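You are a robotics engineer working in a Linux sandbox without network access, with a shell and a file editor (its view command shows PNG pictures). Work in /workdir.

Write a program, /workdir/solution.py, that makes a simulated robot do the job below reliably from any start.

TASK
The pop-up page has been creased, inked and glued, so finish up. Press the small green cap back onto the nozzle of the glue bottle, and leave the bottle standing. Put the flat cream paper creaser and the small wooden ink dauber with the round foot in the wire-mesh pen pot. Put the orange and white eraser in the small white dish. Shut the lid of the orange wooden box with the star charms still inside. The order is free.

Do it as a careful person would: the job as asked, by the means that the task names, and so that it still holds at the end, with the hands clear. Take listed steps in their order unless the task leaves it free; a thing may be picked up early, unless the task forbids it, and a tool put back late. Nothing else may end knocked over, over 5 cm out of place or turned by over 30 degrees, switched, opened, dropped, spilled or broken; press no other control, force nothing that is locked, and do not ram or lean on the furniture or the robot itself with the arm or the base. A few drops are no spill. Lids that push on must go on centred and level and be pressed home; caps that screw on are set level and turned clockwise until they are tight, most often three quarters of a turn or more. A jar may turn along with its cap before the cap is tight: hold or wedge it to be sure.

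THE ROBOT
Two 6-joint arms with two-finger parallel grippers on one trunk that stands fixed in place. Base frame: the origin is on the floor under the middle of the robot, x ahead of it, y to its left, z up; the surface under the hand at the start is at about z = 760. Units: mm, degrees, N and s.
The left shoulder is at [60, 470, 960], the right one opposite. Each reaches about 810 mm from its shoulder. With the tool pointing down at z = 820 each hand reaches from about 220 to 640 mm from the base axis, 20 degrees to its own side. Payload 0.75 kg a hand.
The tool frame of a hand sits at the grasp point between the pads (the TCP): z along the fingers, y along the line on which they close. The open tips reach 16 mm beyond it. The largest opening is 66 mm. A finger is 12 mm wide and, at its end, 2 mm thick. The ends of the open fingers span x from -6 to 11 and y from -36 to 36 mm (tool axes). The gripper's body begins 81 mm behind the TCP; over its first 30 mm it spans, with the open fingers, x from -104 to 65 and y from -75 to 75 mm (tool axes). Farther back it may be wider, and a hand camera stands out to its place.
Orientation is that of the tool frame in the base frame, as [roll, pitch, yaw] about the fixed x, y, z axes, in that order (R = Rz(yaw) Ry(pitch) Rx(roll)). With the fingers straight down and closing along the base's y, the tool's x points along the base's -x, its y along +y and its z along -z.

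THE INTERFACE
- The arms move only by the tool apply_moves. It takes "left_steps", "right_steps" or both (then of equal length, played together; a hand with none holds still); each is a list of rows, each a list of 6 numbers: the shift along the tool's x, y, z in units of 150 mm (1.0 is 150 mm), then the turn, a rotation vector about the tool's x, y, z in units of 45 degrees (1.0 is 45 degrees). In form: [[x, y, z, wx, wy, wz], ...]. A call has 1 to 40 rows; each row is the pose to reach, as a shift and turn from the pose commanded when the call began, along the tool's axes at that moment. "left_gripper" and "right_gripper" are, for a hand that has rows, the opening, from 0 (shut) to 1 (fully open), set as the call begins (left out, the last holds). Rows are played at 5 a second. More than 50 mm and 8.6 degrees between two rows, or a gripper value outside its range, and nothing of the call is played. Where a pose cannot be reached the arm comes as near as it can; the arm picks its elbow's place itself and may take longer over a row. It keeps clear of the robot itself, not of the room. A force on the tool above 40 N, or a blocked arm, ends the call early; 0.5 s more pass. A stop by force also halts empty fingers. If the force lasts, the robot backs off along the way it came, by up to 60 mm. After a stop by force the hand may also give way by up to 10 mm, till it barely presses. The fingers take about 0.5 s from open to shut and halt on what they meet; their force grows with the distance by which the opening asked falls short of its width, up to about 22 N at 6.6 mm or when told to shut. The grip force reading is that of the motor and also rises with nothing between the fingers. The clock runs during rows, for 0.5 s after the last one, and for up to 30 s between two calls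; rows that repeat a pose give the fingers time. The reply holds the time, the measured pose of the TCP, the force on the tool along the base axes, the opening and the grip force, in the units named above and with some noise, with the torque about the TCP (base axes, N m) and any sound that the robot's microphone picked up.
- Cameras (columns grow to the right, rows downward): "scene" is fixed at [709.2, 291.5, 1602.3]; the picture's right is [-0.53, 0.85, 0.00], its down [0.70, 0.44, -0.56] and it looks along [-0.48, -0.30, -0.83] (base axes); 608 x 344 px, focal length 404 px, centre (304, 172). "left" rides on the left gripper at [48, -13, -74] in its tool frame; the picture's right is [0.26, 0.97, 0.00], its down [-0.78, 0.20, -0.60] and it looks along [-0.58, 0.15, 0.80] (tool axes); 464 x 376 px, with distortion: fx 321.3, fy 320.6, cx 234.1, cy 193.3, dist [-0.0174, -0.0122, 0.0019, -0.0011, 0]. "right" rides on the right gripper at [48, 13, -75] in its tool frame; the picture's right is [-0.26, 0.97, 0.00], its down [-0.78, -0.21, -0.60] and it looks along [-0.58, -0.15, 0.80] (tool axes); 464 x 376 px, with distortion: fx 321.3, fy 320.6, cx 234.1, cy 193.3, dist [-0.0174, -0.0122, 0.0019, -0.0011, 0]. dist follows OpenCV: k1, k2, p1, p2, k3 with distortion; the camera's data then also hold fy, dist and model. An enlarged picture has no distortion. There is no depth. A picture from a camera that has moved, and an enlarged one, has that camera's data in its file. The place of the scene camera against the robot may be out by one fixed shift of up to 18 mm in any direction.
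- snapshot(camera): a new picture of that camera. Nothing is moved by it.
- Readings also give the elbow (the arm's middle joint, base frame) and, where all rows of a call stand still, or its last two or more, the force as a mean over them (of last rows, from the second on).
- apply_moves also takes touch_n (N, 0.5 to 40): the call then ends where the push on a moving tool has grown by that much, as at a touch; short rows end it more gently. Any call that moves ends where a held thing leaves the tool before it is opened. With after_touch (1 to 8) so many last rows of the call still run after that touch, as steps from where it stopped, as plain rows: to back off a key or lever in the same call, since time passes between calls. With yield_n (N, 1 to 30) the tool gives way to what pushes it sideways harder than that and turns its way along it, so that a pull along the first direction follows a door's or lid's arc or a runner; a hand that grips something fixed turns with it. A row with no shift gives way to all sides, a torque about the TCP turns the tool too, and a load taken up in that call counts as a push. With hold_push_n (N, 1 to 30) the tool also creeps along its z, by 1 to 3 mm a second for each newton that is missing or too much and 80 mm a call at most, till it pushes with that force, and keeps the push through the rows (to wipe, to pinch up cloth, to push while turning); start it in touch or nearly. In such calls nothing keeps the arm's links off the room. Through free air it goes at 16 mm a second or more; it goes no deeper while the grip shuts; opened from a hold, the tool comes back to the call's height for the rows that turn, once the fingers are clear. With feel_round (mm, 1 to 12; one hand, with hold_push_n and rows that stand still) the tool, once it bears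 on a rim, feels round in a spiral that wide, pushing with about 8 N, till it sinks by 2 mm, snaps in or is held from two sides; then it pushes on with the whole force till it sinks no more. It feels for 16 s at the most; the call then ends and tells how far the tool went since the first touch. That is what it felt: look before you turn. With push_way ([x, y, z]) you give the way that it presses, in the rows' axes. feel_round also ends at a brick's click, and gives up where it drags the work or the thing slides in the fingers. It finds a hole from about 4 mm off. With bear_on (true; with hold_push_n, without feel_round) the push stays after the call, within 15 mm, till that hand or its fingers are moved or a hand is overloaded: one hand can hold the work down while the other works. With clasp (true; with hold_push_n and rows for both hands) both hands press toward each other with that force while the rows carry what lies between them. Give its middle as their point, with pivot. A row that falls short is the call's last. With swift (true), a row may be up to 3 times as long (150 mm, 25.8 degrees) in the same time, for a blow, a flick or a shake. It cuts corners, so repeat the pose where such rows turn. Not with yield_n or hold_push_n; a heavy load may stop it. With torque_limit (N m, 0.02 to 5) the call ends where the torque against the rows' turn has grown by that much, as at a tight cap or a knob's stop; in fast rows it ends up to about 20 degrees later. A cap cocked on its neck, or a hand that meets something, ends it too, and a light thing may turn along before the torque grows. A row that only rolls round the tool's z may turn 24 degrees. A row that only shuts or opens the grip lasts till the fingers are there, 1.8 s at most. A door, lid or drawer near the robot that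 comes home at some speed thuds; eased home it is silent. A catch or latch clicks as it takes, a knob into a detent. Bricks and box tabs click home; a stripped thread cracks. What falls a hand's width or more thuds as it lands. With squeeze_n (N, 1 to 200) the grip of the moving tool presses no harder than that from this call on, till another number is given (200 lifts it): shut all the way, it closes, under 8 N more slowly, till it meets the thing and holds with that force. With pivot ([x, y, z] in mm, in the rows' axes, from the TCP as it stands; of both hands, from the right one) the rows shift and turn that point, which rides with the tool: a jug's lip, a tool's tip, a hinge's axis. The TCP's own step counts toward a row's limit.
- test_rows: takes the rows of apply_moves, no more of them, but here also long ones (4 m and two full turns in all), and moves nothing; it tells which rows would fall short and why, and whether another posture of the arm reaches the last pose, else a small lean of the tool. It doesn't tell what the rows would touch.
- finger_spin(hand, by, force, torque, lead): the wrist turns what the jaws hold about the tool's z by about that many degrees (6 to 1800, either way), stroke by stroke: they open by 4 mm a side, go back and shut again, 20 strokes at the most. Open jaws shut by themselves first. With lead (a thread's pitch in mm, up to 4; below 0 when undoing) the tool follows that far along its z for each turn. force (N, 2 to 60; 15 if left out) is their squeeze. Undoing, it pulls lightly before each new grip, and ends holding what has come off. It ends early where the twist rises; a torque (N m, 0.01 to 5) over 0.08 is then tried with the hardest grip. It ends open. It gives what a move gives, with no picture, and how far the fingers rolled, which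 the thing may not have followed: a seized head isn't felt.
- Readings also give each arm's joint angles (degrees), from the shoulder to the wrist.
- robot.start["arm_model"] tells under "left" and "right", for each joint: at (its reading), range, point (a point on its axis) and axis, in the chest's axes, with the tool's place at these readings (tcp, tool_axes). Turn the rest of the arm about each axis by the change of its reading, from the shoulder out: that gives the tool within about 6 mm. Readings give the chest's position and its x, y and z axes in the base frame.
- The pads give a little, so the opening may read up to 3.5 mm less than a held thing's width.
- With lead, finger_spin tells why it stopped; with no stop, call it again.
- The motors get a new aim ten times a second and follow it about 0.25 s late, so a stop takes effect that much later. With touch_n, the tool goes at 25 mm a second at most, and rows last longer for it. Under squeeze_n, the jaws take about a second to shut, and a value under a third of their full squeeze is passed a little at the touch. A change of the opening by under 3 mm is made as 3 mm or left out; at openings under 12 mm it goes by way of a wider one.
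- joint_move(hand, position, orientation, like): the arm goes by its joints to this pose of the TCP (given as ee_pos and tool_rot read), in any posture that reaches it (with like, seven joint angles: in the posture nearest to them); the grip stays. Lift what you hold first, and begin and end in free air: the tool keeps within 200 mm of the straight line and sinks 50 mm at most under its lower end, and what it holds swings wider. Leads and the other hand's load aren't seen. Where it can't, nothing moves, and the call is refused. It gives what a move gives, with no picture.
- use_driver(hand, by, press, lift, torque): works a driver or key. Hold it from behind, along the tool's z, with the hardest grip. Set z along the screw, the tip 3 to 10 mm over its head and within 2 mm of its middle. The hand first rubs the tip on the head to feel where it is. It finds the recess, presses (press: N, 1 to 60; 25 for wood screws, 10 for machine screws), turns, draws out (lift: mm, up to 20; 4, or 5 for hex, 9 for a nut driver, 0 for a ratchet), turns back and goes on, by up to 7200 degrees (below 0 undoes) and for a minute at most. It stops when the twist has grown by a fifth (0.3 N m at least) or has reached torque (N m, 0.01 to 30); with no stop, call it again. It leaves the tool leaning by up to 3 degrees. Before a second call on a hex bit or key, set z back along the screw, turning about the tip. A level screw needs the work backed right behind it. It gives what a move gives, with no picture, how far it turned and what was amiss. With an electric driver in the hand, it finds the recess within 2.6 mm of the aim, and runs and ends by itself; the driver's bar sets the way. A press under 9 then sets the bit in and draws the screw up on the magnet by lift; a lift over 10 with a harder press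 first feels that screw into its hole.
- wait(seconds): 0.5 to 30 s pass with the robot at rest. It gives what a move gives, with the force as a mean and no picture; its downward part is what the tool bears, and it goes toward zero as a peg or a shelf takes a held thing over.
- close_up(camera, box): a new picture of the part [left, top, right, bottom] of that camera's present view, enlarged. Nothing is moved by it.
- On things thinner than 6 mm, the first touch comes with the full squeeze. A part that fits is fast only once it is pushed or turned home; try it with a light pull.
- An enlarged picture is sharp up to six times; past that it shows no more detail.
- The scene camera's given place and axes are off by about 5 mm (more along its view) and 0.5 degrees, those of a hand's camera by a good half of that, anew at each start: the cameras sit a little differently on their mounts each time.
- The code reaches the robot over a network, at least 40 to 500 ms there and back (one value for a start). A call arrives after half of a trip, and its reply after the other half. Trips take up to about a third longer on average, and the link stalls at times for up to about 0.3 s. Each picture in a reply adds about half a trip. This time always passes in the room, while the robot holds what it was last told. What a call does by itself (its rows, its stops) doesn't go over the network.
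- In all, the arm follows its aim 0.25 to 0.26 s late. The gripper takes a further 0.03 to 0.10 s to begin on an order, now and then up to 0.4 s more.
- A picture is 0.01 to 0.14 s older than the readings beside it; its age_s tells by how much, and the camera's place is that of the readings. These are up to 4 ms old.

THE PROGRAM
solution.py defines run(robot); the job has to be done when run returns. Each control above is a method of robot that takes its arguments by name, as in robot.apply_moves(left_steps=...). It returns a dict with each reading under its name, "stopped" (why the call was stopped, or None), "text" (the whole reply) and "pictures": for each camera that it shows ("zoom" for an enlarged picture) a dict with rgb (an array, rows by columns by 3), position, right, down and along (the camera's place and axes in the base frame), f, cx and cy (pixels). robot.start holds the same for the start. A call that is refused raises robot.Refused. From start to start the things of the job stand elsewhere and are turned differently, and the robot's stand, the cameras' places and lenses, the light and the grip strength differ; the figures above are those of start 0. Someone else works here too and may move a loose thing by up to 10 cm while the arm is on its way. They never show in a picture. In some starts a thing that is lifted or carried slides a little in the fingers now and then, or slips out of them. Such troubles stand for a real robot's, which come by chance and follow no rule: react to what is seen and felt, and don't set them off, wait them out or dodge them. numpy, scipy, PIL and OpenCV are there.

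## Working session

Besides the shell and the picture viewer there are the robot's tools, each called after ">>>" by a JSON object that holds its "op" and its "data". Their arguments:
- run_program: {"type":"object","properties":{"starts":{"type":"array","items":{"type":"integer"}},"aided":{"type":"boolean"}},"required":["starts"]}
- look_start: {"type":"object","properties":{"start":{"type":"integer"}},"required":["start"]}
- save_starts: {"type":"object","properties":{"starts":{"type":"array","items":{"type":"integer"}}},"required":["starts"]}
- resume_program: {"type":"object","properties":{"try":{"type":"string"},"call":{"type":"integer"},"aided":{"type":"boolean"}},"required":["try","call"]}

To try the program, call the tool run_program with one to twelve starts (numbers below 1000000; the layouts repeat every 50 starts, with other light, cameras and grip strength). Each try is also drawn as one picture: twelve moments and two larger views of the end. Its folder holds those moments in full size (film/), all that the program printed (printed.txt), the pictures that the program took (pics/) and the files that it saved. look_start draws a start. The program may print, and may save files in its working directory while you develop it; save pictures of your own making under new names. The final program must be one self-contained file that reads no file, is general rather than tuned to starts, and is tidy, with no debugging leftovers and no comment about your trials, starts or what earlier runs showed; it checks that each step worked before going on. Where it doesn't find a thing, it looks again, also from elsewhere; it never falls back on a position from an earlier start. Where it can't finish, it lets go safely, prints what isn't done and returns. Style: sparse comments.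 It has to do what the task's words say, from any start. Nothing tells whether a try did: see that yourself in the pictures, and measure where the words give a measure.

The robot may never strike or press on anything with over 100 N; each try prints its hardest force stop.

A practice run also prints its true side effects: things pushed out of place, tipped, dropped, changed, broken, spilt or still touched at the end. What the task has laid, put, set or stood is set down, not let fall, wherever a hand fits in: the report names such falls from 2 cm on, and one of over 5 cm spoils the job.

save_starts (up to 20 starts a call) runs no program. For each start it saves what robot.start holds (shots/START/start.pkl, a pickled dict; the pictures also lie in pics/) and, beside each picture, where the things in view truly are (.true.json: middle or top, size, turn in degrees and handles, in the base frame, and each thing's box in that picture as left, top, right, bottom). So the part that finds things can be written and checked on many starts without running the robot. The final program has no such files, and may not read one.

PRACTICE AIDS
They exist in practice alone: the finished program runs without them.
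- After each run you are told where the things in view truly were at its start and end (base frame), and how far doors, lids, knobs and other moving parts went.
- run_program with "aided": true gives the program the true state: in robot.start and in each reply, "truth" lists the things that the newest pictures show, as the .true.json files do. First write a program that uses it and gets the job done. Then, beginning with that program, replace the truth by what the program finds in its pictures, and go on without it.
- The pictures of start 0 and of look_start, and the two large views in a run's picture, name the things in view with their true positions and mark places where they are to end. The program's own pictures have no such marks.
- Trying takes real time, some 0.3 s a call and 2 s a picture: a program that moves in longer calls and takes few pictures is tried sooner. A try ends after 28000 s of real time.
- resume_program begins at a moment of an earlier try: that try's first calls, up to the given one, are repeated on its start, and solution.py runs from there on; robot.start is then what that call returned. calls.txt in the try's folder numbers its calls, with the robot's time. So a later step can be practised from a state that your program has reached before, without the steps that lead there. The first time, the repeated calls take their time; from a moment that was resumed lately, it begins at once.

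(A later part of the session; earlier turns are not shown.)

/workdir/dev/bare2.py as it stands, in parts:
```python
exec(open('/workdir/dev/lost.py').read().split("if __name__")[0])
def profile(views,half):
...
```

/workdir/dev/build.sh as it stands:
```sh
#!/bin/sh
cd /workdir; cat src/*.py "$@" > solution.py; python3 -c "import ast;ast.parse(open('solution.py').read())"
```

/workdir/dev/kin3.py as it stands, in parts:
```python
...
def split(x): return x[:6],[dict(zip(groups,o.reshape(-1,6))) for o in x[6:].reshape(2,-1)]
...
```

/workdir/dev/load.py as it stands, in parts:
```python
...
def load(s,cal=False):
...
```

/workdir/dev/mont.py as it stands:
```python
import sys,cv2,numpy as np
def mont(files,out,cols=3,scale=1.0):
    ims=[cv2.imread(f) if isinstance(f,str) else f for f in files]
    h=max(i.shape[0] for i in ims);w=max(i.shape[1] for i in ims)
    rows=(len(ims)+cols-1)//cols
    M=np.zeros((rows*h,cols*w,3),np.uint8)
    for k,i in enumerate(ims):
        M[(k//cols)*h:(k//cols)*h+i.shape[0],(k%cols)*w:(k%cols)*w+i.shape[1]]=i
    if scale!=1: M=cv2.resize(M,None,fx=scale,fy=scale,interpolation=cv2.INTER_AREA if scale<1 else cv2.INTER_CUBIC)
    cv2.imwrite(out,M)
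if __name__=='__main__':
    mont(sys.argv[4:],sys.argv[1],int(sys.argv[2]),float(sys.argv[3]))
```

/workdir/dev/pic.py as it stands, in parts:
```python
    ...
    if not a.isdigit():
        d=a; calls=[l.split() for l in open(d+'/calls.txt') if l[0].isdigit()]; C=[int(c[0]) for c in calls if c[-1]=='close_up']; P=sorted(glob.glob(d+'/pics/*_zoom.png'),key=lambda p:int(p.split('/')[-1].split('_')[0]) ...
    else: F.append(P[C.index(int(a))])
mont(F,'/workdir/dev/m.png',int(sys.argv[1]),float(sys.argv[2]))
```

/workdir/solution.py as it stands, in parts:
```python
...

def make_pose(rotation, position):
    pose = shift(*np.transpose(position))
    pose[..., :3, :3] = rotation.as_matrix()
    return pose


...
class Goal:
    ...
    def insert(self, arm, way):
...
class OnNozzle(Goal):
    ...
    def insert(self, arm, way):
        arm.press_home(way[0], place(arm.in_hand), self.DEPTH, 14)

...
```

>>> {"op": "run_program", "data": {"starts": [42,220,211,230,216,217,226,207], "aided": true}}

```text
start 42: the program ran to its end; ended at 539 s after 334 calls; force stops 0; side effects: none; picture: runs/036_start42/film.png
truly, at the start (base frame, mm): eraser middle [351.0, -106.0, 766.0], turned -61.0 degrees; trinket dish middle [364.0, 56.0, 773.0], turned 114.0 degrees; glue bottle middle [502.0, -86.0, 845.0], turned 38.0 degrees; ink dauber middle [506.0, 315.0, 795.0], turned 171.0 degrees; pen pot middle [502.0, 152.0, 809.0], turned -89.0 degrees; trinket box lid middle [530.0, -180.0, 821.0], turned to 110.0 degrees (shut 0.0, open 110.0); bone folder middle [358.0, 315.0, 763.0], turned 138.0 degrees; star charm middle [472.0, -152.0, 765.0], turned -81.0 degrees; wooden trinket box middle [480.0, -180.0, 774.0], turned -90.0 degrees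; star charm middle [473.0, -210.0, 765.0], turned -41.0 degrees; star charm middle [489.0, -181.0, 765.0], turned -61.0 degrees; glue cap middle [500.0, 20.0, 771.0], turned -90.0 degrees; kelp sticker middle [593.0, -104.0, 774.0], its own corners [[579.0, -75.0, 774.0], [579.0, -132.0, 774.0], [607.0, -132.0, 774.0], [607.0, -75.0, 774.0]], 100% lying open; sailing boat chipboard shape middle [598.0, 83.0, 775.0], turned -90.0 degrees; seahorse chipboard shape middle [610.0, 149.0, 775.0], turned -90.0 degrees; lighthouse chipboard shape middle [612.0, 120.0, 775.0], turned -90.0 degrees
truly, at the end (base frame, mm): eraser middle [364.0, 56.0, 771.0], turned -73.0 degrees; trinket dish middle [364.0, 56.0, 773.0], turned 114.0 degrees; glue bottle middle [501.0, -86.0, 845.0], turned 38.0 degrees; ink dauber middle [497.0, 155.0, 799.0], turned -117.0 degrees; pen pot middle [501.0, 152.0, 809.0], turned -89.0 degrees; trinket box lid middle [480.0, -179.0, 791.0], turned to -0.0 degrees (shut 0.0, open 110.0); bone folder middle [516.0, 153.0, 828.0], turned 66.0 degrees
truly, parts that move: trinket box lid turns from 0 (shut) to 110 (open) degrees: 110 at the start, -0 to 110 on the way, -0 at the end; journal cover turns from 0 (shut) to 190 (open) degrees: -0 at the start, -0 to -0 on the way, -0 at the end; first journal insert turns from 0 (shut) to 180 (open) degrees: -0 at the start, -0 to -0 on the way, -0 at the end; second journal insert turns from 0 (shut) to 175 (open) degrees: -0 at the start, -0 to -0 on the way, -0 at the end; third journal insert turns from 0 (shut) to 160 (open) degrees: -0 at the start, -0 to -0 on the way, -0 at the end
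Setback: the eraser is not where it was.
All done.

start 220: the program ran to its end; ended at 517 s after 272 calls; force stops 0; side effects: none; picture: runs/036_start220/film.png
truly, at the start (base frame, mm): eraser middle [423.0, -134.0, 766.0], turned -28.0 degrees; trinket dish middle [343.0, 27.0, 773.0], turned -34.0 degrees; glue bottle middle [524.0, -84.0, 845.0], turned 2.0 degrees; ink dauber middle [474.0, 203.0, 795.0], turned 120.0 degrees; pen pot middle [491.0, 94.0, 809.0], turned 75.0 degrees; trinket box lid middle [530.0, -230.0, 821.0], turned to 110.0 degrees (shut 0.0, open 110.0); bone folder middle [395.0, 293.0, 763.0], turned 83.0 degrees; glue cap middle [500.0, -30.0, 771.0], turned -90.0 degrees; sailing boat chipboard shape middle [598.0, 33.0, 775.0], turned -90.0 degrees; star charm middle [472.0, -202.0, 765.0], turned -81.0 degrees; seahorse chipboard shape middle [610.0, 99.0, 775.0], turned -90.0 degrees; lighthouse chipboard shape middle [612.0, 70.0, 775.0], turned -90.0 degrees; wooden trinket box middle [480.0, -230.0, 774.0], turned -90.0 degrees; kelp chipboard shape middle [600.0, -10.0, 775.0], turned -90.0 degrees; star charm middle [489.0, -231.0, 765.0], turned -61.0 degrees; star charm middle [473.0, -260.0, 765.0], turned -41.0 degrees
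truly, at the end (base frame, mm): eraser middle [343.0, 27.0, 771.0], turned 24.0 degrees; trinket dish middle [343.0, 27.0, 773.0], turned -34.0 degrees; glue bottle middle [524.0, -84.0, 845.0], turned 2.0 degrees; ink dauber middle [511.0, 92.0, 799.0], turned -112.0 degrees; pen pot middle [490.0, 95.0, 809.0], turned 74.0 degrees; trinket box lid middle [479.0, -230.0, 791.0], turned to -0.0 degrees (shut 0.0, open 110.0); bone folder middle [496.0, 88.0, 827.0], turned -24.0 degrees
truly, parts that move: trinket box lid turns from 0 (shut) to 110 (open) degrees: 110 at the start, -0 to 110 on the way, -0 at the end; journal cover turns from 0 (shut) to 190 (open) degrees: -0 at the start, -0 to -0 on the way, -0 at the end; first journal insert turns from 0 (shut) to 180 (open) degrees: -0 at the start, -0 to -0 on the way, -0 at the end; second journal insert turns from 0 (shut) to 175 (open) degrees: -0 at the start, -0 to -0 on the way, -0 at the end; third journal insert turns from 0 (shut) to 160 (open) degrees: -0 at the start, -0 to -0 on the way, -0 at the end; stapler arm turns from 0 (shut) to 7 (open) degrees: -0 at the start, -0 to -0 on the way, -0 at the end
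All done.

start 211: the program ran to its end; ended at 539 s after 333 calls; force stops 0; side effects: none; picture: runs/036_start211/film.png
truly, at the start (base frame, mm): eraser middle [376.0, -82.0, 766.0], turned -66.0 degrees; trinket dish middle [334.0, 33.0, 773.0], turned 151.0 degrees; glue bottle middle [487.0, -139.0, 845.0], turned -21.0 degrees; ink dauber middle [484.0, 260.0, 795.0], turned 159.0 degrees; pen pot middle [482.0, 66.0, 809.0], turned -5.0 degrees; trinket box lid middle [530.0, -230.0, 821.0], turned to 110.0 degrees (shut 0.0, open 110.0); bone folder middle [341.0, 217.0, 763.0], turned -103.0 degrees; star charm middle [472.0, -202.0, 765.0], turned -81.0 degrees; wooden trinket box middle [480.0, -230.0, 774.0], turned -90.0 degrees; glue cap middle [500.0, -30.0, 771.0], turned -90.0 degrees; star charm middle [489.0, -231.0, 765.0], turned -61.0 degrees; star charm middle [473.0, -260.0, 765.0], turned -41.0 degrees; sailing boat chipboard shape middle [598.0, 33.0, 775.0], turned -90.0 degrees; seahorse chipboard shape middle [610.0, 99.0, 775.0], turned -90.0 degrees; lighthouse chipboard shape middle [612.0, 70.0, 775.0], turned -90.0 degrees; kelp sticker middle [593.0, -154.0, 774.0], its own corners [[579.0, -125.0, 774.0], [579.0, -182.0, 774.0], [607.0, -182.0, 774.0], [607.0, -125.0, 774.0]], 100% lying open
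truly, at the end (base frame, mm): eraser middle [335.0, 34.0, 771.0], turned 79.0 degrees; trinket dish middle [334.0, 34.0, 773.0], turned 151.0 degrees; glue bottle middle [487.0, -139.0, 845.0], turned -22.0 degrees; ink dauber middle [504.0, 69.0, 800.0], turned 127.0 degrees; pen pot middle [482.0, 66.0, 809.0], turned -5.0 degrees; trinket box lid middle [479.0, -230.0, 791.0], turned to -0.0 degrees (shut 0.0, open 110.0); bone folder middle [490.0, 69.0, 827.0], turned 9.0 degrees; glue cap middle [487.0, -139.0, 922.0], turned -80.0 degrees
truly, parts that move: trinket box lid turns from 0 (shut) to 110 (open) degrees: 110 at the start, -0 to 110 on the way, -0 at the end; journal cover turns from 0 (shut) to 190 (open) degrees: -0 at the start, -0 to -0 on the way, -0 at the end; first journal insert turns from 0 (shut) to 180 (open) degrees: -0 at the start, -0 to -0 on the way, -0 at the end; second journal insert turns from 0 (shut) to 175 (open) degrees: -0 at the start, -0 to -0 on the way, -0 at the end; third journal insert turns from 0 (shut) to 160 (open) degrees: -0 at the start, -0 to -0 on the way, -0 at the end; stapler arm turns from 0 (shut) to 7 (open) degrees: -0 at the start, -0 to -0 on the way, -0 at the end
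Setback: the fingers missed the eraser.
All done.

start 230: the program ran to its end; ended at 427 s after 264 calls; force stops 0; side effects: none; picture: runs/036_start230/film.png
truly, at the start (base frame, mm): eraser middle [313.0, -242.0, 766.0], turned -16.0 degrees; trinket dish middle [299.0, -52.0, 773.0], turned 107.0 degrees; glue bottle middle [449.0, -108.0, 845.0], turned -147.0 degrees; ink dauber middle [435.0, 234.0, 795.0], turned -123.0 degrees; pen pot middle [441.0, 56.0, 809.0], turned 8.0 degrees; trinket box lid middle [480.0, -230.0, 821.0], turned to 110.0 degrees (shut 0.0, open 110.0); bone folder middle [306.0, 140.0, 763.0], turned -172.0 degrees; star charm middle [423.0, -260.0, 765.0], turned -41.0 degrees; wooden trinket box middle [430.0, -230.0, 774.0], turned -90.0 degrees; star charm middle [439.0, -231.0, 765.0], turned -61.0 degrees; star charm middle [422.0, -202.0, 765.0], turned -81.0 degrees; kelp sticker middle [543.0, -154.0, 774.0], its own corners [[529.0, -125.0, 774.0], [529.0, -182.0, 774.0], [557.0, -182.0, 774.0], [557.0, -125.0, 774.0]], 100% lying open; fair winds sticker middle [576.0, -154.0, 774.0], its own corners [[564.0, -125.0, 774.0], [564.0, -182.0, 774.0], [588.0, -182.0, 774.0], [588.0, -125.0, 774.0]], 100% lying open; glue cap middle [450.0, -30.0, 771.0], turned -90.0 degrees; herring sticker middle [620.0, -155.0, 774.0], its own corners [[596.0, -127.0, 774.0], [596.0, -183.0, 774.0], [644.0, -183.0, 774.0], [644.0, -127.0, 774.0]], 100% lying open; starfish sticker middle [571.0, -92.0, 774.0], its own corners [[551.0, -66.0, 774.0], [551.0, -118.0, 774.0], [601.0, -118.0, 774.0], [601.0, -66.0, 774.0]], 100% lying open
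truly, at the end (base frame, mm): eraser middle [299.0, -53.0, 771.0], turned -176.0 degrees; trinket dish middle [299.0, -52.0, 773.0], turned 107.0 degrees; glue bottle middle [449.0, -108.0, 845.0], turned -147.0 degrees; ink dauber middle [458.0, 59.0, 801.0], turned 42.0 degrees; pen pot middle [441.0, 56.0, 809.0], turned 8.0 degrees; trinket box lid middle [429.0, -230.0, 791.0], turned to -0.0 degrees (shut 0.0, open 110.0); bone folder middle [448.0, 49.0, 827.0], turned -17.0 degrees; wooden trinket box middle [429.0, -230.0, 774.0], turned -90.0 degrees; glue cap middle [449.0, -108.0, 922.0], turned 180.0 degrees
truly, parts that move: trinket box lid turns from 0 (shut) to 110 (open) degrees: 110 at the start, -0 to 110 on the way, -0 at the end; stapler arm turns from 0 (shut) to 7 (open) degrees: -0 at the start, -0 to -0 on the way, -0 at the end; journal cover turns from 0 (shut) to 190 (open) degrees: -0 at the start, -0 to -0 on the way, -0 at the end; first journal insert turns from 0 (shut) to 180 (open) degrees: -0 at the start, -0 to -0 on the way, -0 at the end; second journal insert turns from 0 (shut) to 175 (open) degrees: -0 at the start, -0 to -0 on the way, -0 at the end; third journal insert turns from 0 (shut) to 160 (open) degrees: -0 at the start, -0 to -0 on the way, -0 at the end
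All done.

start 216: the program ran to its end; ended at 560 s after 276 calls; force stops 0; side effects: none; picture: runs/036_start216/film.png
truly, at the start (base frame, mm): eraser middle [368.0, -242.0, 766.0], turned 20.0 degrees; trinket dish middle [320.0, -123.0, 773.0], turned -179.0 degrees; glue bottle middle [484.0, -163.0, 845.0], turned 117.0 degrees; ink dauber middle [476.0, 122.0, 795.0], turned 9.0 degrees; pen pot middle [485.0, 4.0, 809.0], turned 45.0 degrees; trinket box lid middle [530.0, -280.0, 821.0], turned to 110.0 degrees (shut 0.0, open 110.0); bone folder middle [365.0, 157.0, 763.0], turned -44.0 degrees; glue cap middle [500.0, -80.0, 771.0], turned -90.0 degrees; seahorse chipboard shape middle [610.0, 49.0, 775.0], turned -90.0 degrees; sailing boat chipboard shape middle [598.0, -17.0, 775.0], turned -90.0 degrees; lighthouse chipboard shape middle [612.0, 20.0, 775.0], turned -90.0 degrees; kelp chipboard shape middle [600.0, -61.0, 775.0], turned -90.0 degrees; wooden trinket box middle [480.0, -280.0, 774.0], turned -90.0 degrees; star charm middle [473.0, -310.0, 765.0], turned -41.0 degrees; star charm middle [472.0, -252.0, 765.0], turned -81.0 degrees; star charm middle [488.0, -281.0, 765.0], turned -61.0 degrees
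truly, at the end (base frame, mm): eraser middle [320.0, -123.0, 771.0], turned -31.0 degrees; trinket dish middle [320.0, -123.0, 773.0], turned -179.0 degrees; glue bottle middle [484.0, -163.0, 845.0], turned 117.0 degrees; ink dauber middle [499.0, -12.0, 800.0], turned -47.0 degrees; pen pot middle [484.0, 5.0, 809.0], turned 45.0 degrees; trinket box lid middle [479.0, -280.0, 791.0], turned to -0.0 degrees (shut 0.0, open 110.0); bone folder middle [491.0, 0.0, 826.0], turned -29.0 degrees; glue cap middle [484.0, -163.0, 922.0], turned -129.0 degrees; wooden trinket box middle [479.0, -280.0, 774.0], turned -90.0 degrees
truly, parts that move: trinket box lid turns from 0 (shut) to 110 (open) degrees: 110 at the start, -0 to 110 on the way, -0 at the end; journal cover turns from 0 (shut) to 190 (open) degrees: -0 at the start, -0 to -0 on the way, -0 at the end; first journal insert turns from 0 (shut) to 180 (open) degrees: -0 at the start, -0 to -0 on the way, -0 at the end; second journal insert turns from 0 (shut) to 175 (open) degrees: -0 at the start, -0 to -0 on the way, -0 at the end; third journal insert turns from 0 (shut) to 160 (open) degrees: -0 at the start, -0 to -0 on the way, -0 at the end
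All done.

start 217: the program ran to its end; ended at 575 s after 357 calls; force stops 0; side effects: none; picture: runs/036_start217/film.png
truly, at the start (base frame, mm): eraser middle [328.0, -107.0, 766.0], turned -1.0 degrees; trinket dish middle [332.0, 14.0, 773.0], turned 76.0 degrees; glue bottle middle [474.0, -114.0, 845.0], turned -58.0 degrees; ink dauber middle [474.0, 286.0, 795.0], turned -18.0 degrees; pen pot middle [429.0, 158.0, 809.0], turned -99.0 degrees; trinket box lid middle [480.0, -230.0, 821.0], turned to 110.0 degrees (shut 0.0, open 110.0); bone folder middle [317.0, 254.0, 763.0], turned 85.0 degrees; star charm middle [422.0, -202.0, 765.0], turned -81.0 degrees; wooden trinket box middle [430.0, -230.0, 774.0], turned -90.0 degrees; star charm middle [439.0, -231.0, 765.0], turned -61.0 degrees; star charm middle [423.0, -260.0, 765.0], turned -41.0 degrees; glue cap middle [450.0, -30.0, 771.0], turned -90.0 degrees; kelp sticker middle [543.0, -154.0, 774.0], its own corners [[529.0, -125.0, 774.0], [529.0, -182.0, 774.0], [557.0, -182.0, 774.0], [557.0, -125.0, 774.0]], 100% lying open; seahorse chipboard shape middle [560.0, 99.0, 775.0], turned -90.0 degrees; sailing boat chipboard shape middle [548.0, 33.0, 775.0], turned -90.0 degrees; lighthouse chipboard shape middle [562.0, 70.0, 775.0], turned -90.0 degrees
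truly, at the end (base frame, mm): eraser middle [331.0, 14.0, 771.0], turned 35.0 degrees; trinket dish middle [332.0, 14.0, 773.0], turned 76.0 degrees; glue bottle middle [474.0, -114.0, 845.0], turned -58.0 degrees; ink dauber middle [441.0, 156.0, 799.0], turned -175.0 degrees; pen pot middle [429.0, 158.0, 809.0], turned -99.0 degrees; trinket box lid middle [428.0, -231.0, 791.0], turned to -0.0 degrees (shut 0.0, open 110.0); bone folder middle [428.0, 148.0, 828.0], turned -34.0 degrees; wooden trinket box middle [429.0, -231.0, 774.0], turned -90.0 degrees
truly, parts that move: trinket box lid turns from 0 (shut) to 110 (open) degrees: 110 at the start, -0 to 110 on the way, -0 at the end; journal cover turns from 0 (shut) to 190 (open) degrees: -0 at the start, -0 to -0 on the way, -0 at the end; first journal insert turns from 0 (shut) to 180 (open) degrees: -0 at the start, -0 to -0 on the way, -0 at the end; second journal insert turns from 0 (shut) to 175 (open) degrees: -0 at the start, -0 to -0 on the way, -0 at the end; third journal insert turns from 0 (shut) to 160 (open) degrees: -0 at the start, -0 to -0 on the way, -0 at the end; stapler arm turns from 0 (shut) to 7 (open) degrees: -0 at the start, -0 to -0 on the way, -0 at the end
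Setback: the dauber slipped out of the fingers.
All done.

start 226: the program ran to its end; ended at 601 s after 359 calls; force stops 0; side effects: none; picture: runs/036_start226/film.png
truly, at the start (base frame, mm): eraser middle [303.0, -241.0, 766.0], turned 10.0 degrees; trinket dish middle [313.0, 68.0, 773.0], turned 10.0 degrees; glue bottle middle [453.0, -111.0, 845.0], turned -128.0 degrees; ink dauber middle [441.0, 146.0, 795.0], turned 10.0 degrees; pen pot middle [439.0, 66.0, 809.0], turned 88.0 degrees; trinket box lid middle [480.0, -230.0, 821.0], turned to 110.0 degrees (shut 0.0, open 110.0); bone folder middle [374.0, 261.0, 763.0], turned 122.0 degrees; star charm middle [422.0, -202.0, 765.0], turned -81.0 degrees; wooden trinket box middle [430.0, -230.0, 774.0], turned -90.0 degrees; star charm middle [439.0, -231.0, 765.0], turned -61.0 degrees; star charm middle [423.0, -260.0, 765.0], turned -41.0 degrees; kelp sticker middle [543.0, -154.0, 774.0], its own corners [[529.0, -125.0, 774.0], [529.0, -182.0, 774.0], [557.0, -182.0, 774.0], [557.0, -125.0, 774.0]], 100% lying open; glue cap middle [450.0, -30.0, 771.0], turned -90.0 degrees; fair winds sticker middle [576.0, -154.0, 774.0], its own corners [[564.0, -125.0, 774.0], [564.0, -182.0, 774.0], [588.0, -182.0, 774.0], [588.0, -125.0, 774.0]], 100% lying open; seahorse chipboard shape middle [560.0, 99.0, 775.0], turned -90.0 degrees; starfish sticker middle [571.0, -92.0, 774.0], its own corners [[551.0, -66.0, 774.0], [551.0, -118.0, 774.0], [601.0, -118.0, 774.0], [601.0, -66.0, 774.0]], 100% lying open
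truly, at the end (base frame, mm): eraser middle [314.0, 67.0, 771.0], turned 62.0 degrees; trinket dish middle [313.0, 67.0, 773.0], turned 10.0 degrees; glue bottle middle [453.0, -111.0, 845.0], turned -128.0 degrees; ink dauber middle [449.0, 45.0, 800.0], turned 3.0 degrees; pen pot middle [439.0, 66.0, 809.0], turned 88.0 degrees; trinket box lid middle [429.0, -230.0, 791.0], turned to -0.0 degrees (shut 0.0, open 110.0); bone folder middle [441.0, 58.0, 826.0], turned -67.0 degrees; wooden trinket box middle [430.0, -230.0, 774.0], turned -90.0 degrees
truly, parts that move: trinket box lid turns from 0 (shut) to 110 (open) degrees: 110 at the start, -0 to 110 on the way, -0 at the end; journal cover turns from 0 (shut) to 190 (open) degrees: -0 at the start, -0 to -0 on the way, -0 at the end; first journal insert turns from 0 (shut) to 180 (open) degrees: -0 at the start, -0 to -0 on the way, -0 at the end; second journal insert turns from 0 (shut) to 175 (open) degrees: -0 at the start, -0 to -0 on the way, -0 at the end; third journal insert turns from 0 (shut) to 160 (open) degrees: -0 at the start, -0 to -0 on the way, -0 at the end; stapler arm turns from 0 (shut) to 7 (open) degrees: -0 at the start, -0 to -0 on the way, -0 at the end
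Setback: the fingers missed the creaser.
All done.

start 207: the program ran to its end; ended at 481 s after 281 calls; force stops 0; side effects: none; picture: runs/036_start207/film.png
truly, at the start (base frame, mm): eraser middle [398.0, -253.0, 766.0], turned -131.0 degrees; trinket dish middle [326.0, -31.0, 773.0], turned 13.0 degrees; glue bottle middle [507.0, -87.0, 845.0], turned 86.0 degrees; ink dauber middle [472.0, 236.0, 795.0], turned 19.0 degrees; pen pot middle [505.0, 80.0, 809.0], turned -90.0 degrees; trinket box lid middle [530.0, -230.0, 821.0], turned to 110.0 degrees (shut 0.0, open 110.0); bone folder middle [318.0, 207.0, 763.0], turned -121.0 degrees; star charm middle [472.0, -202.0, 765.0], turned -81.0 degrees; wooden trinket box middle [480.0, -230.0, 774.0], turned -90.0 degrees; glue cap middle [500.0, -30.0, 771.0], turned -90.0 degrees; star charm middle [473.0, -260.0, 765.0], turned -41.0 degrees; star charm middle [489.0, -231.0, 765.0], turned -61.0 degrees; seahorse chipboard shape middle [610.0, 99.0, 775.0], turned -90.0 degrees; sailing boat chipboard shape middle [598.0, 33.0, 775.0], turned -90.0 degrees; lighthouse chipboard shape middle [612.0, 70.0, 775.0], turned -90.0 degrees; kelp chipboard shape middle [600.0, -11.0, 775.0], turned -90.0 degrees
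truly, at the end (base frame, mm): eraser middle [326.0, -31.0, 771.0], turned -178.0 degrees; trinket dish middle [326.0, -31.0, 773.0], turned 13.0 degrees; glue bottle middle [507.0, -87.0, 845.0], turned 85.0 degrees; ink dauber middle [505.0, 58.0, 801.0], turned -69.0 degrees; pen pot middle [505.0, 79.0, 809.0], turned -90.0 degrees; trinket box lid middle [479.0, -230.0, 791.0], turned to -0.0 degrees (shut 0.0, open 110.0); bone folder middle [511.0, 71.0, 826.0], turned -79.0 degrees
truly, parts that move: trinket box lid turns from 0 (shut) to 110 (open) degrees: 110 at the start, -0 to 110 on the way, -0 at the end; journal cover turns from 0 (shut) to 190 (open) degrees: -0 at the start, -0 to -0 on the way, -0 at the end; first journal insert turns from 0 (shut) to 180 (open) degrees: -0 at the start, -0 to -0 on the way, -0 at the end; second journal insert turns from 0 (shut) to 175 (open) degrees: -0 at the start, -0 to -0 on the way, -0 at the end; third journal insert turns from 0 (shut) to 160 (open) degrees: -0 at the start, -0 to -0 on the way, -0 at the end; stapler arm turns from 0 (shut) to 7 (open) degrees: -0 at the start, -0 to -0 on the way, -0 at the end
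Setback: something has shifted.
All done.
```

```bash
cd /workdir; for d in runs/036_start*; do echo "== $d $(grep -h calibrated $d/trace.txt | cut -c13-27)"; grep -h "reached cap" $d/trace.txt | cut -c1-120; grep -h "PRINT Set\|MOVED \(eraser\|bone\|ink\|trinket\|pen\|glue b\|wooden\)\|RELOC\|STOP" $d/trace.txt | cut -c1-130 | head -7; done
```

```text
== runs/036_start207 bare [281 539] 
reached cap True true [507.0, -87.0, 922.0] y8.0 t0 @193 | true [507.0, -87.0, 845.0] y85.0 t0 @195
PRINT Setback: something has shifted.
   MOVED ink dauber [511.0, 70.0, 800.0] @234 [506.0, 74.0, 799.0] t0 @235
   MOVED ink dauber [506.0, 74.0, 799.0] @273 [505.0, 58.0, 801.0] t11 @274
   MOVED bone folder [503.0, 100.0, 839.0] @273 [511.0, 71.0, 826.0] t55 @274
== runs/036_start211 bare [286 545] 
reached cap True true [487.0, -139.0, 922.0] y-80.0 t0 @247 | true [487.0, -139.0, 845.0] y-22.0 t0 @247
   MOVED eraser [376.0, -82.0, 766.0] @108 [384.0, -169.0, 766.0] t0 @109
PRINT Setback: the fingers missed the eraser.
   MOVED ink dauber [488.0, 67.0, 799.0] @325 [504.0, 69.0, 800.0] t6 @326
   MOVED bone folder [464.0, 64.0, 841.0] @325 [490.0, 69.0, 827.0] t56 @326
== runs/036_start216 bare [286 546] 
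reached cap True true [484.0, -163.0, 922.0] y-129.0 t0 @185 | true [484.0, -163.0, 845.0] y117.0 t0 @185
   MOVED ink dauber [497.0, -7.0, 799.0] @268 [499.0, -12.0, 800.0] t6 @269
   MOVED bone folder [477.0, 8.0, 837.0] @268 [491.0, 0.0, 826.0] t56 @269
== runs/036_start217 bare [238 497] 
reached cap True true [474.0, -114.0, 922.0] y-50.0 t0 @182 | true [474.0, -114.0, 845.0] y-58.0 t0 @184
#198 STOP t325 left tip [482.6 285.6 884.6] F [ 5.9 -1.4  2.1] w 0.0
PRINT Setback: the dauber slipped out of the fingers.
   MOVED ink dauber [433.0, 157.0, 799.0] @349 [441.0, 156.0, 799.0] t0 @350
   MOVED bone folder [409.0, 165.0, 840.0] @349 [428.0, 148.0, 828.0] t92 @350
== runs/036_start220 bare [289 548] 
reached cap True true [524.0, -84.0, 922.0] y-85.0 t0 @190 | true [524.0, -84.0, 845.0] y2.0 t0 @192
   MOVED ink dauber [496.0, 95.0, 799.0] @264 [511.0, 92.0, 799.0] t2 @265
   MOVED bone folder [472.0, 100.0, 839.0] @264 [496.0, 88.0, 827.0] t58 @265
== runs/036_start226 bare [235 494] 
reached cap True true [453.0, -111.0, 924.0] y-119.0 t0 @194 | true [453.0, -111.0, 845.0] y-128.0 t0 @196
reached cap True true [453.0, -111.0, 922.0] y-119.0 t0 @217 | true [453.0, -111.0, 845.0] y-128.0 t0 @219
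   MOVED bone folder [374.0, 261.0, 763.0] @275 [360.0, 183.0, 763.0] t0 @276
PRINT Setback: the fingers missed the creaser.
   MOVED ink dauber [440.0, 64.0, 799.0] @351 [449.0, 45.0, 800.0] t6 @352
   MOVED bone folder [431.0, 86.0, 840.0] @351 [441.0, 58.0, 826.0] t55 @352
== runs/036_start230 bare [231 490] 
reached cap True true [449.0, -108.0, 922.0] y180.0 t0 @185 | true [449.0, -108.0, 845.0] y-147.0 t0 @185
   MOVED ink dauber [443.0, 56.0, 799.0] @256 [458.0, 59.0, 801.0] t10 @257
   MOVED bone folder [419.0, 60.0, 839.0] @256 [448.0, 49.0, 827.0] t57 @257
== runs/036_start42 bare [286 544] 
reached cap True true [501.0, -86.0, 922.0] y-107.0 t0 @240 | true [501.0, -86.0, 845.0] y38.0 t0 @242
   MOVED eraser [351.0, -106.0, 766.0] @103 [387.0, -57.0, 766.0] t0 @104
PRINT Setback: the eraser is not where it was.
   MOVED bone folder [520.0, 135.0, 839.0] @327 [516.0, 153.0, 828.0] t70 @328
```

```bash
cd /workdir && grep -B14 "PRINT Setback" runs/036_start42/trace.txt | cut -c1-170; echo; grep -B9 "PRINT Setback" runs/036_start211/trace.txt | cut -c1-170; echo;  grep -B9 "PRINT Setback" runs/036_start226/trace.txt | cut -c1-170
```

```text
   approach [-165.8   -8.5   -1.6] cost 0.8 q [  31.  -32.   45.   -3.   68. -162.] tilt 9
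   call 89 apply_moves None ['heard: thud']
   press [0.0, 0.0, 0.0] F9 [0.1, 0.0, -0.3] F13 snapped False z 794.6
#94 grip 66 t188 right tip [ 464.5 -175.3  957.8] F [-5.5 -3.6 -9.7] w 65.9
lid 0 {'name': 'trinket box lid', 'centre': [480.0, -179.0, 791.0], 'handles': [[442.0, -168.0, 791.0]], 'moves': 'turns', 'axis': [-0.01, 1.0, 0.0], 'pivot': [516.0, -17
plan eraser InDish 4.9 right [139.   16.    0.    0.5]
#99 grip 42 t203 right tip [ 234.5 -470.1 1062.5] F [ 3.9  0.5 -0.6] w 41.9
   include 52 [ 0.2 -0.  -0.2]
   track eraser True [ 0.3 -0.8  0. ] fit 0.48/0.48 call 103 [ 358.1 -102.9  766. ] y-61 t0 true [351.0, -106.0, 766.0] y-61.0 t0 @103
   MOVED eraser [351.0, -106.0, 766.0] @103 [387.0, -57.0, 766.0] t0 @104
   include 34 [-0.6  0.4 -0.1]
   track eraser False [0. 0. 0.] fit 0.00/0.48 call 107 [ 358.1 -102.9  766. ] y-61 t0 true [388.0, -57.0, 766.0] y-64.0 t0 @107
   track eraser False [0. 0. 0.] fit 0.00/0.48 call 109 [ 358.1 -102.9  766. ] y-61 t0 true [388.0, -57.0, 766.0] y-64.0 t0 @109
   track eraser False [0. 0. 0.] fit 0.00/0.48 call 111 [ 358.1 -102.9  766. ] y-61 t0 true [388.0, -57.0, 766.0] y-64.0 t0 @111
PRINT Setback: the eraser is not where it was.

#99 grip 42 t201 right tip [ 234.9 -470.3 1063.5] F [9.1 1.  5.3] w 42.0
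   include 46 [-0.   0.  -0.2]
   track eraser True [-0.2  0.6  0. ] fit 0.55/0.49 call 103 [379.8 -82.8 766. ] y-65 t0 true [376.0, -82.0, 766.0] y-66.0 t0 @103
   include 48 [-0.1 -0.  -0.1]
   track eraser True [0.2 0.  0. ] fit 0.49/0.49 call 107 [380.  -82.8 766. ] y-65 t0 true [376.0, -82.0, 766.0] y-66.0 t0 @107
   approach [-179.3    3.7    0.     0. ] cost 0.0 q [ 53. -34.  64.  -4.  61. 120.] tilt 4
   MOVED eraser [376.0, -82.0, 766.0] @108 [384.0, -169.0, 766.0] t0 @109
#115 grip 0 t220 right tip [376.2 -74.2 762.1] F [-5.8 -7.3  4.7] w 0.0
#116 grip 42 t222 right tip [376.3 -74.1 762.1] F [-1.7 -1.5  0.9] w 42.0
PRINT Setback: the fingers missed the eraser.

#266 grip 40 t445 left tip [ 237.   470.4 1064.7] F [ 9.6 -0.7  8. ] w 39.5
   include 34 [ 0.2 -0.  -0. ]
   track creaser True [-0.2 -0.2  0. ] fit 0.74/0.78 call 270 [373.8 265.6 763.5] y123 t0 true [374.0, 261.0, 763.0] y122.0 t0 @270
   include 32 [-0.1 -0.5  0.4]
   track creaser True [0.  0.4 0. ] fit 0.71/0.78 call 274 [373.8 266.  763.5] y123 t0 true [374.0, 261.0, 763.0] y122.0 t0 @274
   approach [-180.   -33.8   -0.     0.7] cost 2.8 q [ -16.  -61.  134. -113.   24.  -29.] tilt 34
   MOVED bone folder [374.0, 261.0, 763.0] @275 [360.0, 183.0, 763.0] t0 @276
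#281 grip 0 t465 left tip [352.  299.4 764.2] F [-10.5   3.5   8.3] w 0.0
#282 grip 40 t467 left tip [351.  298.4 764.2] F [-0.4  0.1  1. ] w 39.8
PRINT Setback: the fingers missed the creaser.
```

```bash
cd /workdir && dev/build.sh && cp solution.py dev/final_v2.py && md5sum solution.py
cat > dev/capend.py <<'E'
# python dev/capend.py dir x y ...: the last close-up aimed at the cap, and the last film frame
import sys,glob,json,numpy as np,cv2
sys.path.insert(0,'/workdir/dev')
from mont import mont
ims=[]; A=sys.argv[1:]
for d,x,y in zip(A[::3],A[1::3],A[2::3]):
    P=sorted(glob.glob(d+'/pics/*_zoom.png'),key=lambda p:int(p.split('/')[-1].split('_')[0])); hit=[]
    for p in P:
        j=json.load(open(p[:-4]+'.json')); v=np.array([float(x),float(y),912])-j['position']; z=v@j['along']
        u,w=v@j['right']/z*j['f']+j['cx'],v@j['down']/z*j['f']+j['cy']; im=cv2.imread(p); H,W=im.shape[:2]
        if z>0 and abs(u-W/2)<W/7 and abs(w-H/2)<H/7 and j['f']/z>1.5: hit.append(im[:,W//2-150:W//2+150][:344])
    ims.append(np.hstack([hit[-1],cv2.imread(sorted(glob.glob(d+'/film/*.png'))[-1])[:344]]))
    cv2.putText(ims[-1],d.split('start')[1],(5,30),0,1,(0,0,255),2)
mont(ims,'/workdir/dev/m.png',2,.7)
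E
python3 dev/capend.py runs/032_start41 483 -130 runs/032_start44 420 -91
```

```text
075913c837824c8d644fbe07e2befc9c  solution.py
```

View /workdir/dev/m.png

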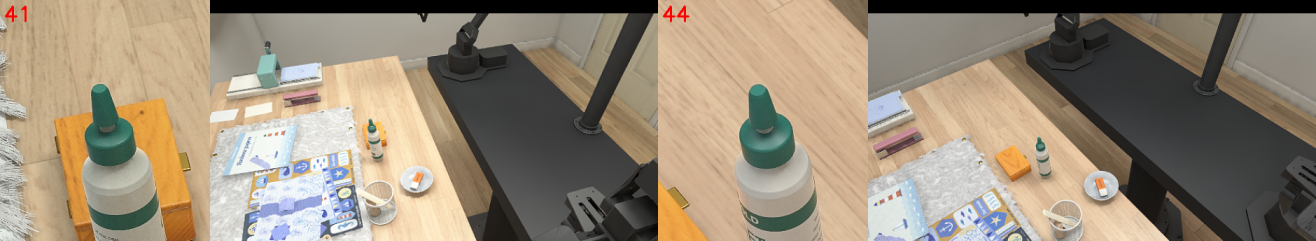

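>>> {"op": "run_program", "data": {"starts": [45,46,47,48,49]}}

```text
start 45: the program ran to its end; ended at 430 s after 269 calls; force stops 0; side effects: none; picture: runs/037_start45/film.png
truly, at the start (base frame, mm): eraser middle [389.0, -157.0, 766.0], turned 102.0 degrees; trinket dish middle [330.0, -48.0, 773.0], turned 3.0 degrees; glue bottle middle [505.0, -185.0, 845.0], turned 114.0 degrees; ink dauber middle [475.0, 250.0, 795.0], turned -147.0 degrees; pen pot middle [489.0, 5.0, 809.0], turned 110.0 degrees; trinket box lid middle [530.0, -280.0, 821.0], turned to 110.0 degrees (shut 0.0, open 110.0); bone folder middle [449.0, 165.0, 763.0], turned 16.0 degrees; star charm middle [472.0, -252.0, 765.0], turned -81.0 degrees; wooden trinket box middle [480.0, -280.0, 774.0], turned -90.0 degrees; star charm middle [473.0, -310.0, 765.0], turned -41.0 degrees; star charm middle [489.0, -281.0, 765.0], turned -61.0 degrees; glue cap middle [500.0, -80.0, 771.0], turned -90.0 degrees; kelp sticker middle [593.0, -204.0, 774.0], its own corners [[579.0, -175.0, 774.0], [579.0, -232.0, 774.0], [607.0, -232.0, 774.0], [607.0, -175.0, 774.0]], 100% lying open; fair winds sticker middle [626.0, -204.0, 774.0], its own corners [[614.0, -175.0, 774.0], [614.0, -232.0, 774.0], [638.0, -232.0, 774.0], [638.0, -175.0, 774.0]], 100% lying open; starfish sticker middle [621.0, -142.0, 774.0], its own corners [[601.0, -116.0, 774.0], [601.0, -168.0, 774.0], [651.0, -168.0, 774.0], [651.0, -116.0, 774.0]], 100% lying open; sailing boat chipboard shape middle [598.0, -17.0, 775.0], turned -90.0 degrees
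truly, at the end (base frame, mm): eraser middle [330.0, -48.0, 771.0], turned 18.0 degrees; trinket dish middle [330.0, -48.0, 773.0], turned 3.0 degrees; glue bottle middle [505.0, -185.0, 845.0], turned 114.0 degrees; ink dauber middle [505.0, -8.0, 800.0], turned 157.0 degrees; pen pot middle [488.0, 7.0, 809.0], turned 111.0 degrees; trinket box lid middle [480.0, -280.0, 791.0], turned to -0.0 degrees (shut 0.0, open 110.0); bone folder middle [496.0, 4.0, 826.0], turned -26.0 degrees; glue cap middle [505.0, -185.0, 922.0], turned -119.0 degrees; wooden trinket box middle [480.0, -280.0, 774.0], turned -90.0 degrees
truly, parts that move: trinket box lid turns from 0 (shut) to 110 (open) degrees: 110 at the start, -0 to 110 on the way, -0 at the end; journal cover turns from 0 (shut) to 190 (open) degrees: -0 at the start, -0 to -0 on the way, -0 at the end; first journal insert turns from 0 (shut) to 180 (open) degrees: -0 at the start, -0 to -0 on the way, -0 at the end; second journal insert turns from 0 (shut) to 175 (open) degrees: -0 at the start, -0 to -0 on the way, -0 at the end; third journal insert turns from 0 (shut) to 160 (open) degrees: -0 at the start, -0 to -0 on the way, -0 at the end
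All done.

start 46: the program ran to its end; ended at 509 s after 309 calls; force stops 0; side effects: none; picture: runs/037_start46/film.png
truly, at the start (base frame, mm): eraser middle [275.0, -164.0, 766.0], turned 71.0 degrees; trinket dish middle [307.0, -26.0, 773.0], turned 91.0 degrees; glue bottle middle [407.0, -135.0, 845.0], turned -76.0 degrees; ink dauber middle [458.0, 211.0, 795.0], turned 41.0 degrees; pen pot middle [436.0, 77.0, 809.0], turned -87.0 degrees; trinket box lid middle [480.0, -230.0, 821.0], turned to 110.0 degrees (shut 0.0, open 110.0); bone folder middle [363.0, 213.0, 763.0], turned -103.0 degrees; star charm middle [423.0, -260.0, 765.0], turned -41.0 degrees; wooden trinket box middle [430.0, -230.0, 774.0], turned -90.0 degrees; star charm middle [439.0, -231.0, 765.0], turned -61.0 degrees; kelp sticker middle [543.0, -154.0, 774.0], its own corners [[529.0, -125.0, 774.0], [529.0, -182.0, 774.0], [557.0, -182.0, 774.0], [557.0, -125.0, 774.0]], 100% lying open; glue cap middle [450.0, -30.0, 771.0], turned -90.0 degrees; fair winds sticker middle [576.0, -154.0, 774.0], its own corners [[564.0, -125.0, 774.0], [564.0, -182.0, 774.0], [588.0, -182.0, 774.0], [588.0, -125.0, 774.0]], 100% lying open; herring sticker middle [620.0, -155.0, 774.0], its own corners [[596.0, -127.0, 774.0], [596.0, -183.0, 774.0], [644.0, -183.0, 774.0], [644.0, -127.0, 774.0]], 100% lying open; starfish sticker middle [571.0, -92.0, 774.0], its own corners [[551.0, -66.0, 774.0], [551.0, -118.0, 774.0], [601.0, -118.0, 774.0], [601.0, -66.0, 774.0]], 100% lying open; sailing boat chipboard shape middle [548.0, 33.0, 775.0], turned -90.0 degrees
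truly, at the end (base frame, mm): eraser middle [307.0, -25.0, 771.0], turned -14.0 degrees; trinket dish middle [307.0, -26.0, 773.0], turned 91.0 degrees; glue bottle middle [407.0, -135.0, 845.0], turned -77.0 degrees; ink dauber middle [438.0, 83.0, 799.0], turned 66.0 degrees; pen pot middle [436.0, 78.0, 809.0], turned -87.0 degrees; trinket box lid middle [429.0, -230.0, 791.0], turned to -0.0 degrees (shut 0.0, open 110.0); bone folder middle [442.0, 69.0, 829.0], turned 11.0 degrees; glue cap middle [407.0, -135.0, 922.0], turned -121.0 degrees; wooden trinket box middle [430.0, -230.0, 774.0], turned -90.0 degrees
truly, parts that move: trinket box lid turns from 0 (shut) to 110 (open) degrees: 110 at the start, -0 to 110 on the way, -0 at the end; journal cover turns from 0 (shut) to 190 (open) degrees: -0 at the start, -0 to -0 on the way, -0 at the end; first journal insert turns from 0 (shut) to 180 (open) degrees: -0 at the start, -0 to -0 on the way, -0 at the end; second journal insert turns from 0 (shut) to 175 (open) degrees: -0 at the start, -0 to -0 on the way, -0 at the end; third journal insert turns from 0 (shut) to 160 (open) degrees: -0 at the start, -0 to -0 on the way, -0 at the end; stapler arm turns from 0 (shut) to 7 (open) degrees: -0 at the start, -0 to -0 on the way, -0 at the end
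Setback: the fingers missed the eraser.
All done.

start 47: the program ran to its end; ended at 491 s after 269 calls; force stops 0; side effects: none; picture: runs/037_start47/film.png
truly, at the start (base frame, mm): eraser middle [309.0, -104.0, 766.0], turned 106.0 degrees; trinket dish middle [347.0, 8.0, 773.0], turned 176.0 degrees; glue bottle middle [418.0, -141.0, 845.0], turned 151.0 degrees; ink dauber middle [398.0, 259.0, 795.0], turned 121.0 degrees; pen pot middle [433.0, 137.0, 809.0], turned 145.0 degrees; trinket box lid middle [480.0, -230.0, 821.0], turned to 110.0 degrees (shut 0.0, open 110.0); bone folder middle [282.0, 246.0, 763.0], turned 58.0 degrees; glue cap middle [450.0, -30.0, 771.0], turned -90.0 degrees; star charm middle [422.0, -202.0, 765.0], turned -81.0 degrees; wooden trinket box middle [430.0, -230.0, 774.0], turned -90.0 degrees; star charm middle [423.0, -260.0, 765.0], turned -41.0 degrees; star charm middle [439.0, -231.0, 765.0], turned -61.0 degrees; sailing boat chipboard shape middle [548.0, 33.0, 775.0], turned -90.0 degrees; seahorse chipboard shape middle [560.0, 99.0, 775.0], turned -90.0 degrees; lighthouse chipboard shape middle [562.0, 70.0, 775.0], turned -90.0 degrees; kelp chipboard shape middle [550.0, -11.0, 775.0], turned -90.0 degrees
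truly, at the end (base frame, mm): eraser middle [347.0, 8.0, 771.0], turned 101.0 degrees; trinket dish middle [347.0, 8.0, 773.0], turned 175.0 degrees; glue bottle middle [418.0, -141.0, 845.0], turned 151.0 degrees; ink dauber middle [451.0, 145.0, 801.0], turned 130.0 degrees; pen pot middle [433.0, 138.0, 809.0], turned 145.0 degrees; trinket box lid middle [429.0, -230.0, 791.0], turned to -0.0 degrees (shut 0.0, open 110.0); bone folder middle [442.0, 138.0, 827.0], turned 10.0 degrees; glue cap middle [418.0, -141.0, 922.0], turned -136.0 degrees; wooden trinket box middle [430.0, -230.0, 774.0], turned -90.0 degrees
truly, parts that move: trinket box lid turns from 0 (shut) to 110 (open) degrees: 110 at the start, -0 to 110 on the way, -0 at the end; journal cover turns from 0 (shut) to 190 (open) degrees: -0 at the start, -0 to -0 on the way, -0 at the end; first journal insert turns from 0 (shut) to 180 (open) degrees: -0 at the start, -0 to -0 on the way, -0 at the end; second journal insert turns from 0 (shut) to 175 (open) degrees: -0 at the start, -0 to -0 on the way, -0 at the end; third journal insert turns from 0 (shut) to 160 (open) degrees: -0 at the start, -0 to -0 on the way, -0 at the end; stapler arm turns from 0 (shut) to 7 (open) degrees: -0 at the start, -0 to -0 on the way, -0 at the end
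All done.

start 48: the program ran to its end; ended at 531 s after 275 calls; force stops 0; side effects: none; picture: runs/037_start48/film.png
truly, at the start (base frame, mm): eraser middle [351.0, -198.0, 766.0], turned 131.0 degrees; trinket dish middle [276.0, -91.0, 773.0], turned 174.0 degrees; glue bottle middle [445.0, -95.0, 845.0], turned 106.0 degrees; ink dauber middle [472.0, 215.0, 795.0], turned -41.0 degrees; pen pot middle [435.0, 45.0, 809.0], turned 88.0 degrees; trinket box lid middle [480.0, -230.0, 821.0], turned to 110.0 degrees (shut 0.0, open 110.0); bone folder middle [285.0, 129.0, 763.0], turned 167.0 degrees; wooden trinket box middle [430.0, -230.0, 774.0], turned -90.0 degrees; star charm middle [422.0, -202.0, 765.0], turned -81.0 degrees; star charm middle [423.0, -260.0, 765.0], turned -41.0 degrees; star charm middle [439.0, -231.0, 765.0], turned -61.0 degrees; kelp sticker middle [543.0, -154.0, 774.0], its own corners [[529.0, -125.0, 774.0], [529.0, -182.0, 774.0], [557.0, -182.0, 774.0], [557.0, -125.0, 774.0]], 100% lying open; glue cap middle [450.0, -30.0, 771.0], turned -90.0 degrees; fair winds sticker middle [576.0, -154.0, 774.0], its own corners [[564.0, -125.0, 774.0], [564.0, -182.0, 774.0], [588.0, -182.0, 774.0], [588.0, -125.0, 774.0]], 100% lying open; starfish sticker middle [571.0, -92.0, 774.0], its own corners [[551.0, -66.0, 774.0], [551.0, -118.0, 774.0], [601.0, -118.0, 774.0], [601.0, -66.0, 774.0]], 100% lying open; sailing boat chipboard shape middle [548.0, 33.0, 775.0], turned -90.0 degrees
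truly, at the end (base frame, mm): eraser middle [276.0, -91.0, 771.0], turned -155.0 degrees; trinket dish middle [276.0, -91.0, 773.0], turned 174.0 degrees; glue bottle middle [445.0, -95.0, 845.0], turned 106.0 degrees; ink dauber middle [455.0, 35.0, 800.0], turned 80.0 degrees; pen pot middle [435.0, 45.0, 809.0], turned 90.0 degrees; trinket box lid middle [429.0, -230.0, 791.0], turned to -0.0 degrees (shut 0.0, open 110.0); bone folder middle [444.0, 45.0, 826.0], turned -22.0 degrees; wooden trinket box middle [429.0, -230.0, 774.0], turned -90.0 degrees
truly, parts that move: trinket box lid turns from 0 (shut) to 110 (open) degrees: 110 at the start, -0 to 110 on the way, -0 at the end; journal cover turns from 0 (shut) to 190 (open) degrees: -0 at the start, -0 to -0 on the way, -0 at the end; first journal insert turns from 0 (shut) to 180 (open) degrees: -0 at the start, -0 to -0 on the way, -0 at the end; second journal insert turns from 0 (shut) to 175 (open) degrees: -0 at the start, -0 to -0 on the way, -0 at the end; third journal insert turns from 0 (shut) to 160 (open) degrees: -0 at the start, -0 to -0 on the way, -0 at the end; stapler arm turns from 0 (shut) to 7 (open) degrees: -0 at the start, -0 to -0 on the way, -0 at the end
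All done.

start 49: the program ran to its end; ended at 542 s after 277 calls; force stops 0; side effects: pen pot was dropped, not set down; picture: runs/037_start49/film.png
truly, at the start (base frame, mm): eraser middle [300.0, -229.0, 766.0], turned 178.0 degrees; trinket dish middle [274.0, 19.0, 773.0], turned -3.0 degrees; glue bottle middle [332.0, -171.0, 845.0], turned -52.0 degrees; ink dauber middle [386.0, 189.0, 795.0], turned -69.0 degrees; pen pot middle [403.0, 25.0, 809.0], turned -22.0 degrees; trinket box lid middle [480.0, -280.0, 821.0], turned to 110.0 degrees (shut 0.0, open 110.0); bone folder middle [287.0, 190.0, 763.0], turned 81.0 degrees; wooden trinket box middle [430.0, -280.0, 774.0], turned -90.0 degrees; star charm middle [423.0, -310.0, 765.0], turned -41.0 degrees; glue cap middle [450.0, -80.0, 771.0], turned -90.0 degrees; star charm middle [422.0, -252.0, 765.0], turned -81.0 degrees; star charm middle [438.0, -281.0, 765.0], turned -61.0 degrees; sailing boat chipboard shape middle [548.0, -17.0, 775.0], turned -90.0 degrees; seahorse chipboard shape middle [560.0, 49.0, 775.0], turned -90.0 degrees; lighthouse chipboard shape middle [562.0, 20.0, 775.0], turned -90.0 degrees; kelp sticker middle [543.0, -204.0, 774.0], its own corners [[529.0, -175.0, 774.0], [529.0, -232.0, 774.0], [557.0, -232.0, 774.0], [557.0, -175.0, 774.0]], 100% lying open
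truly, at the end (base frame, mm): eraser middle [274.0, 19.0, 771.0], turned 93.0 degrees; trinket dish middle [274.0, 19.0, 773.0], turned -4.0 degrees; glue bottle middle [332.0, -171.0, 845.0], turned -52.0 degrees; ink dauber middle [396.0, 69.0, 786.0], turned -54.0 degrees; pen pot middle [397.0, 70.0, 809.0], turned -3.0 degrees; trinket box lid middle [429.0, -280.0, 791.0], turned to -0.0 degrees (shut 0.0, open 110.0); bone folder middle [410.0, 75.0, 827.0], turned 78.0 degrees; glue cap middle [332.0, -171.0, 922.0], turned 158.0 degrees; wooden trinket box middle [430.0, -280.0, 774.0], turned -90.0 degrees
truly, parts that move: trinket box lid turns from 0 (shut) to 110 (open) degrees: 110 at the start, -0 to 110 on the way, -0 at the end; journal cover turns from 0 (shut) to 190 (open) degrees: -0 at the start, -0 to -0 on the way, -0 at the end; first journal insert turns from 0 (shut) to 180 (open) degrees: -0 at the start, -0 to -0 on the way, -0 at the end; second journal insert turns from 0 (shut) to 175 (open) degrees: -0 at the start, -0 to -0 on the way, -0 at the end; third journal insert turns from 0 (shut) to 160 (open) degrees: -0 at the start, -0 to -0 on the way, -0 at the end
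Setback: something has shifted.
All done.
```

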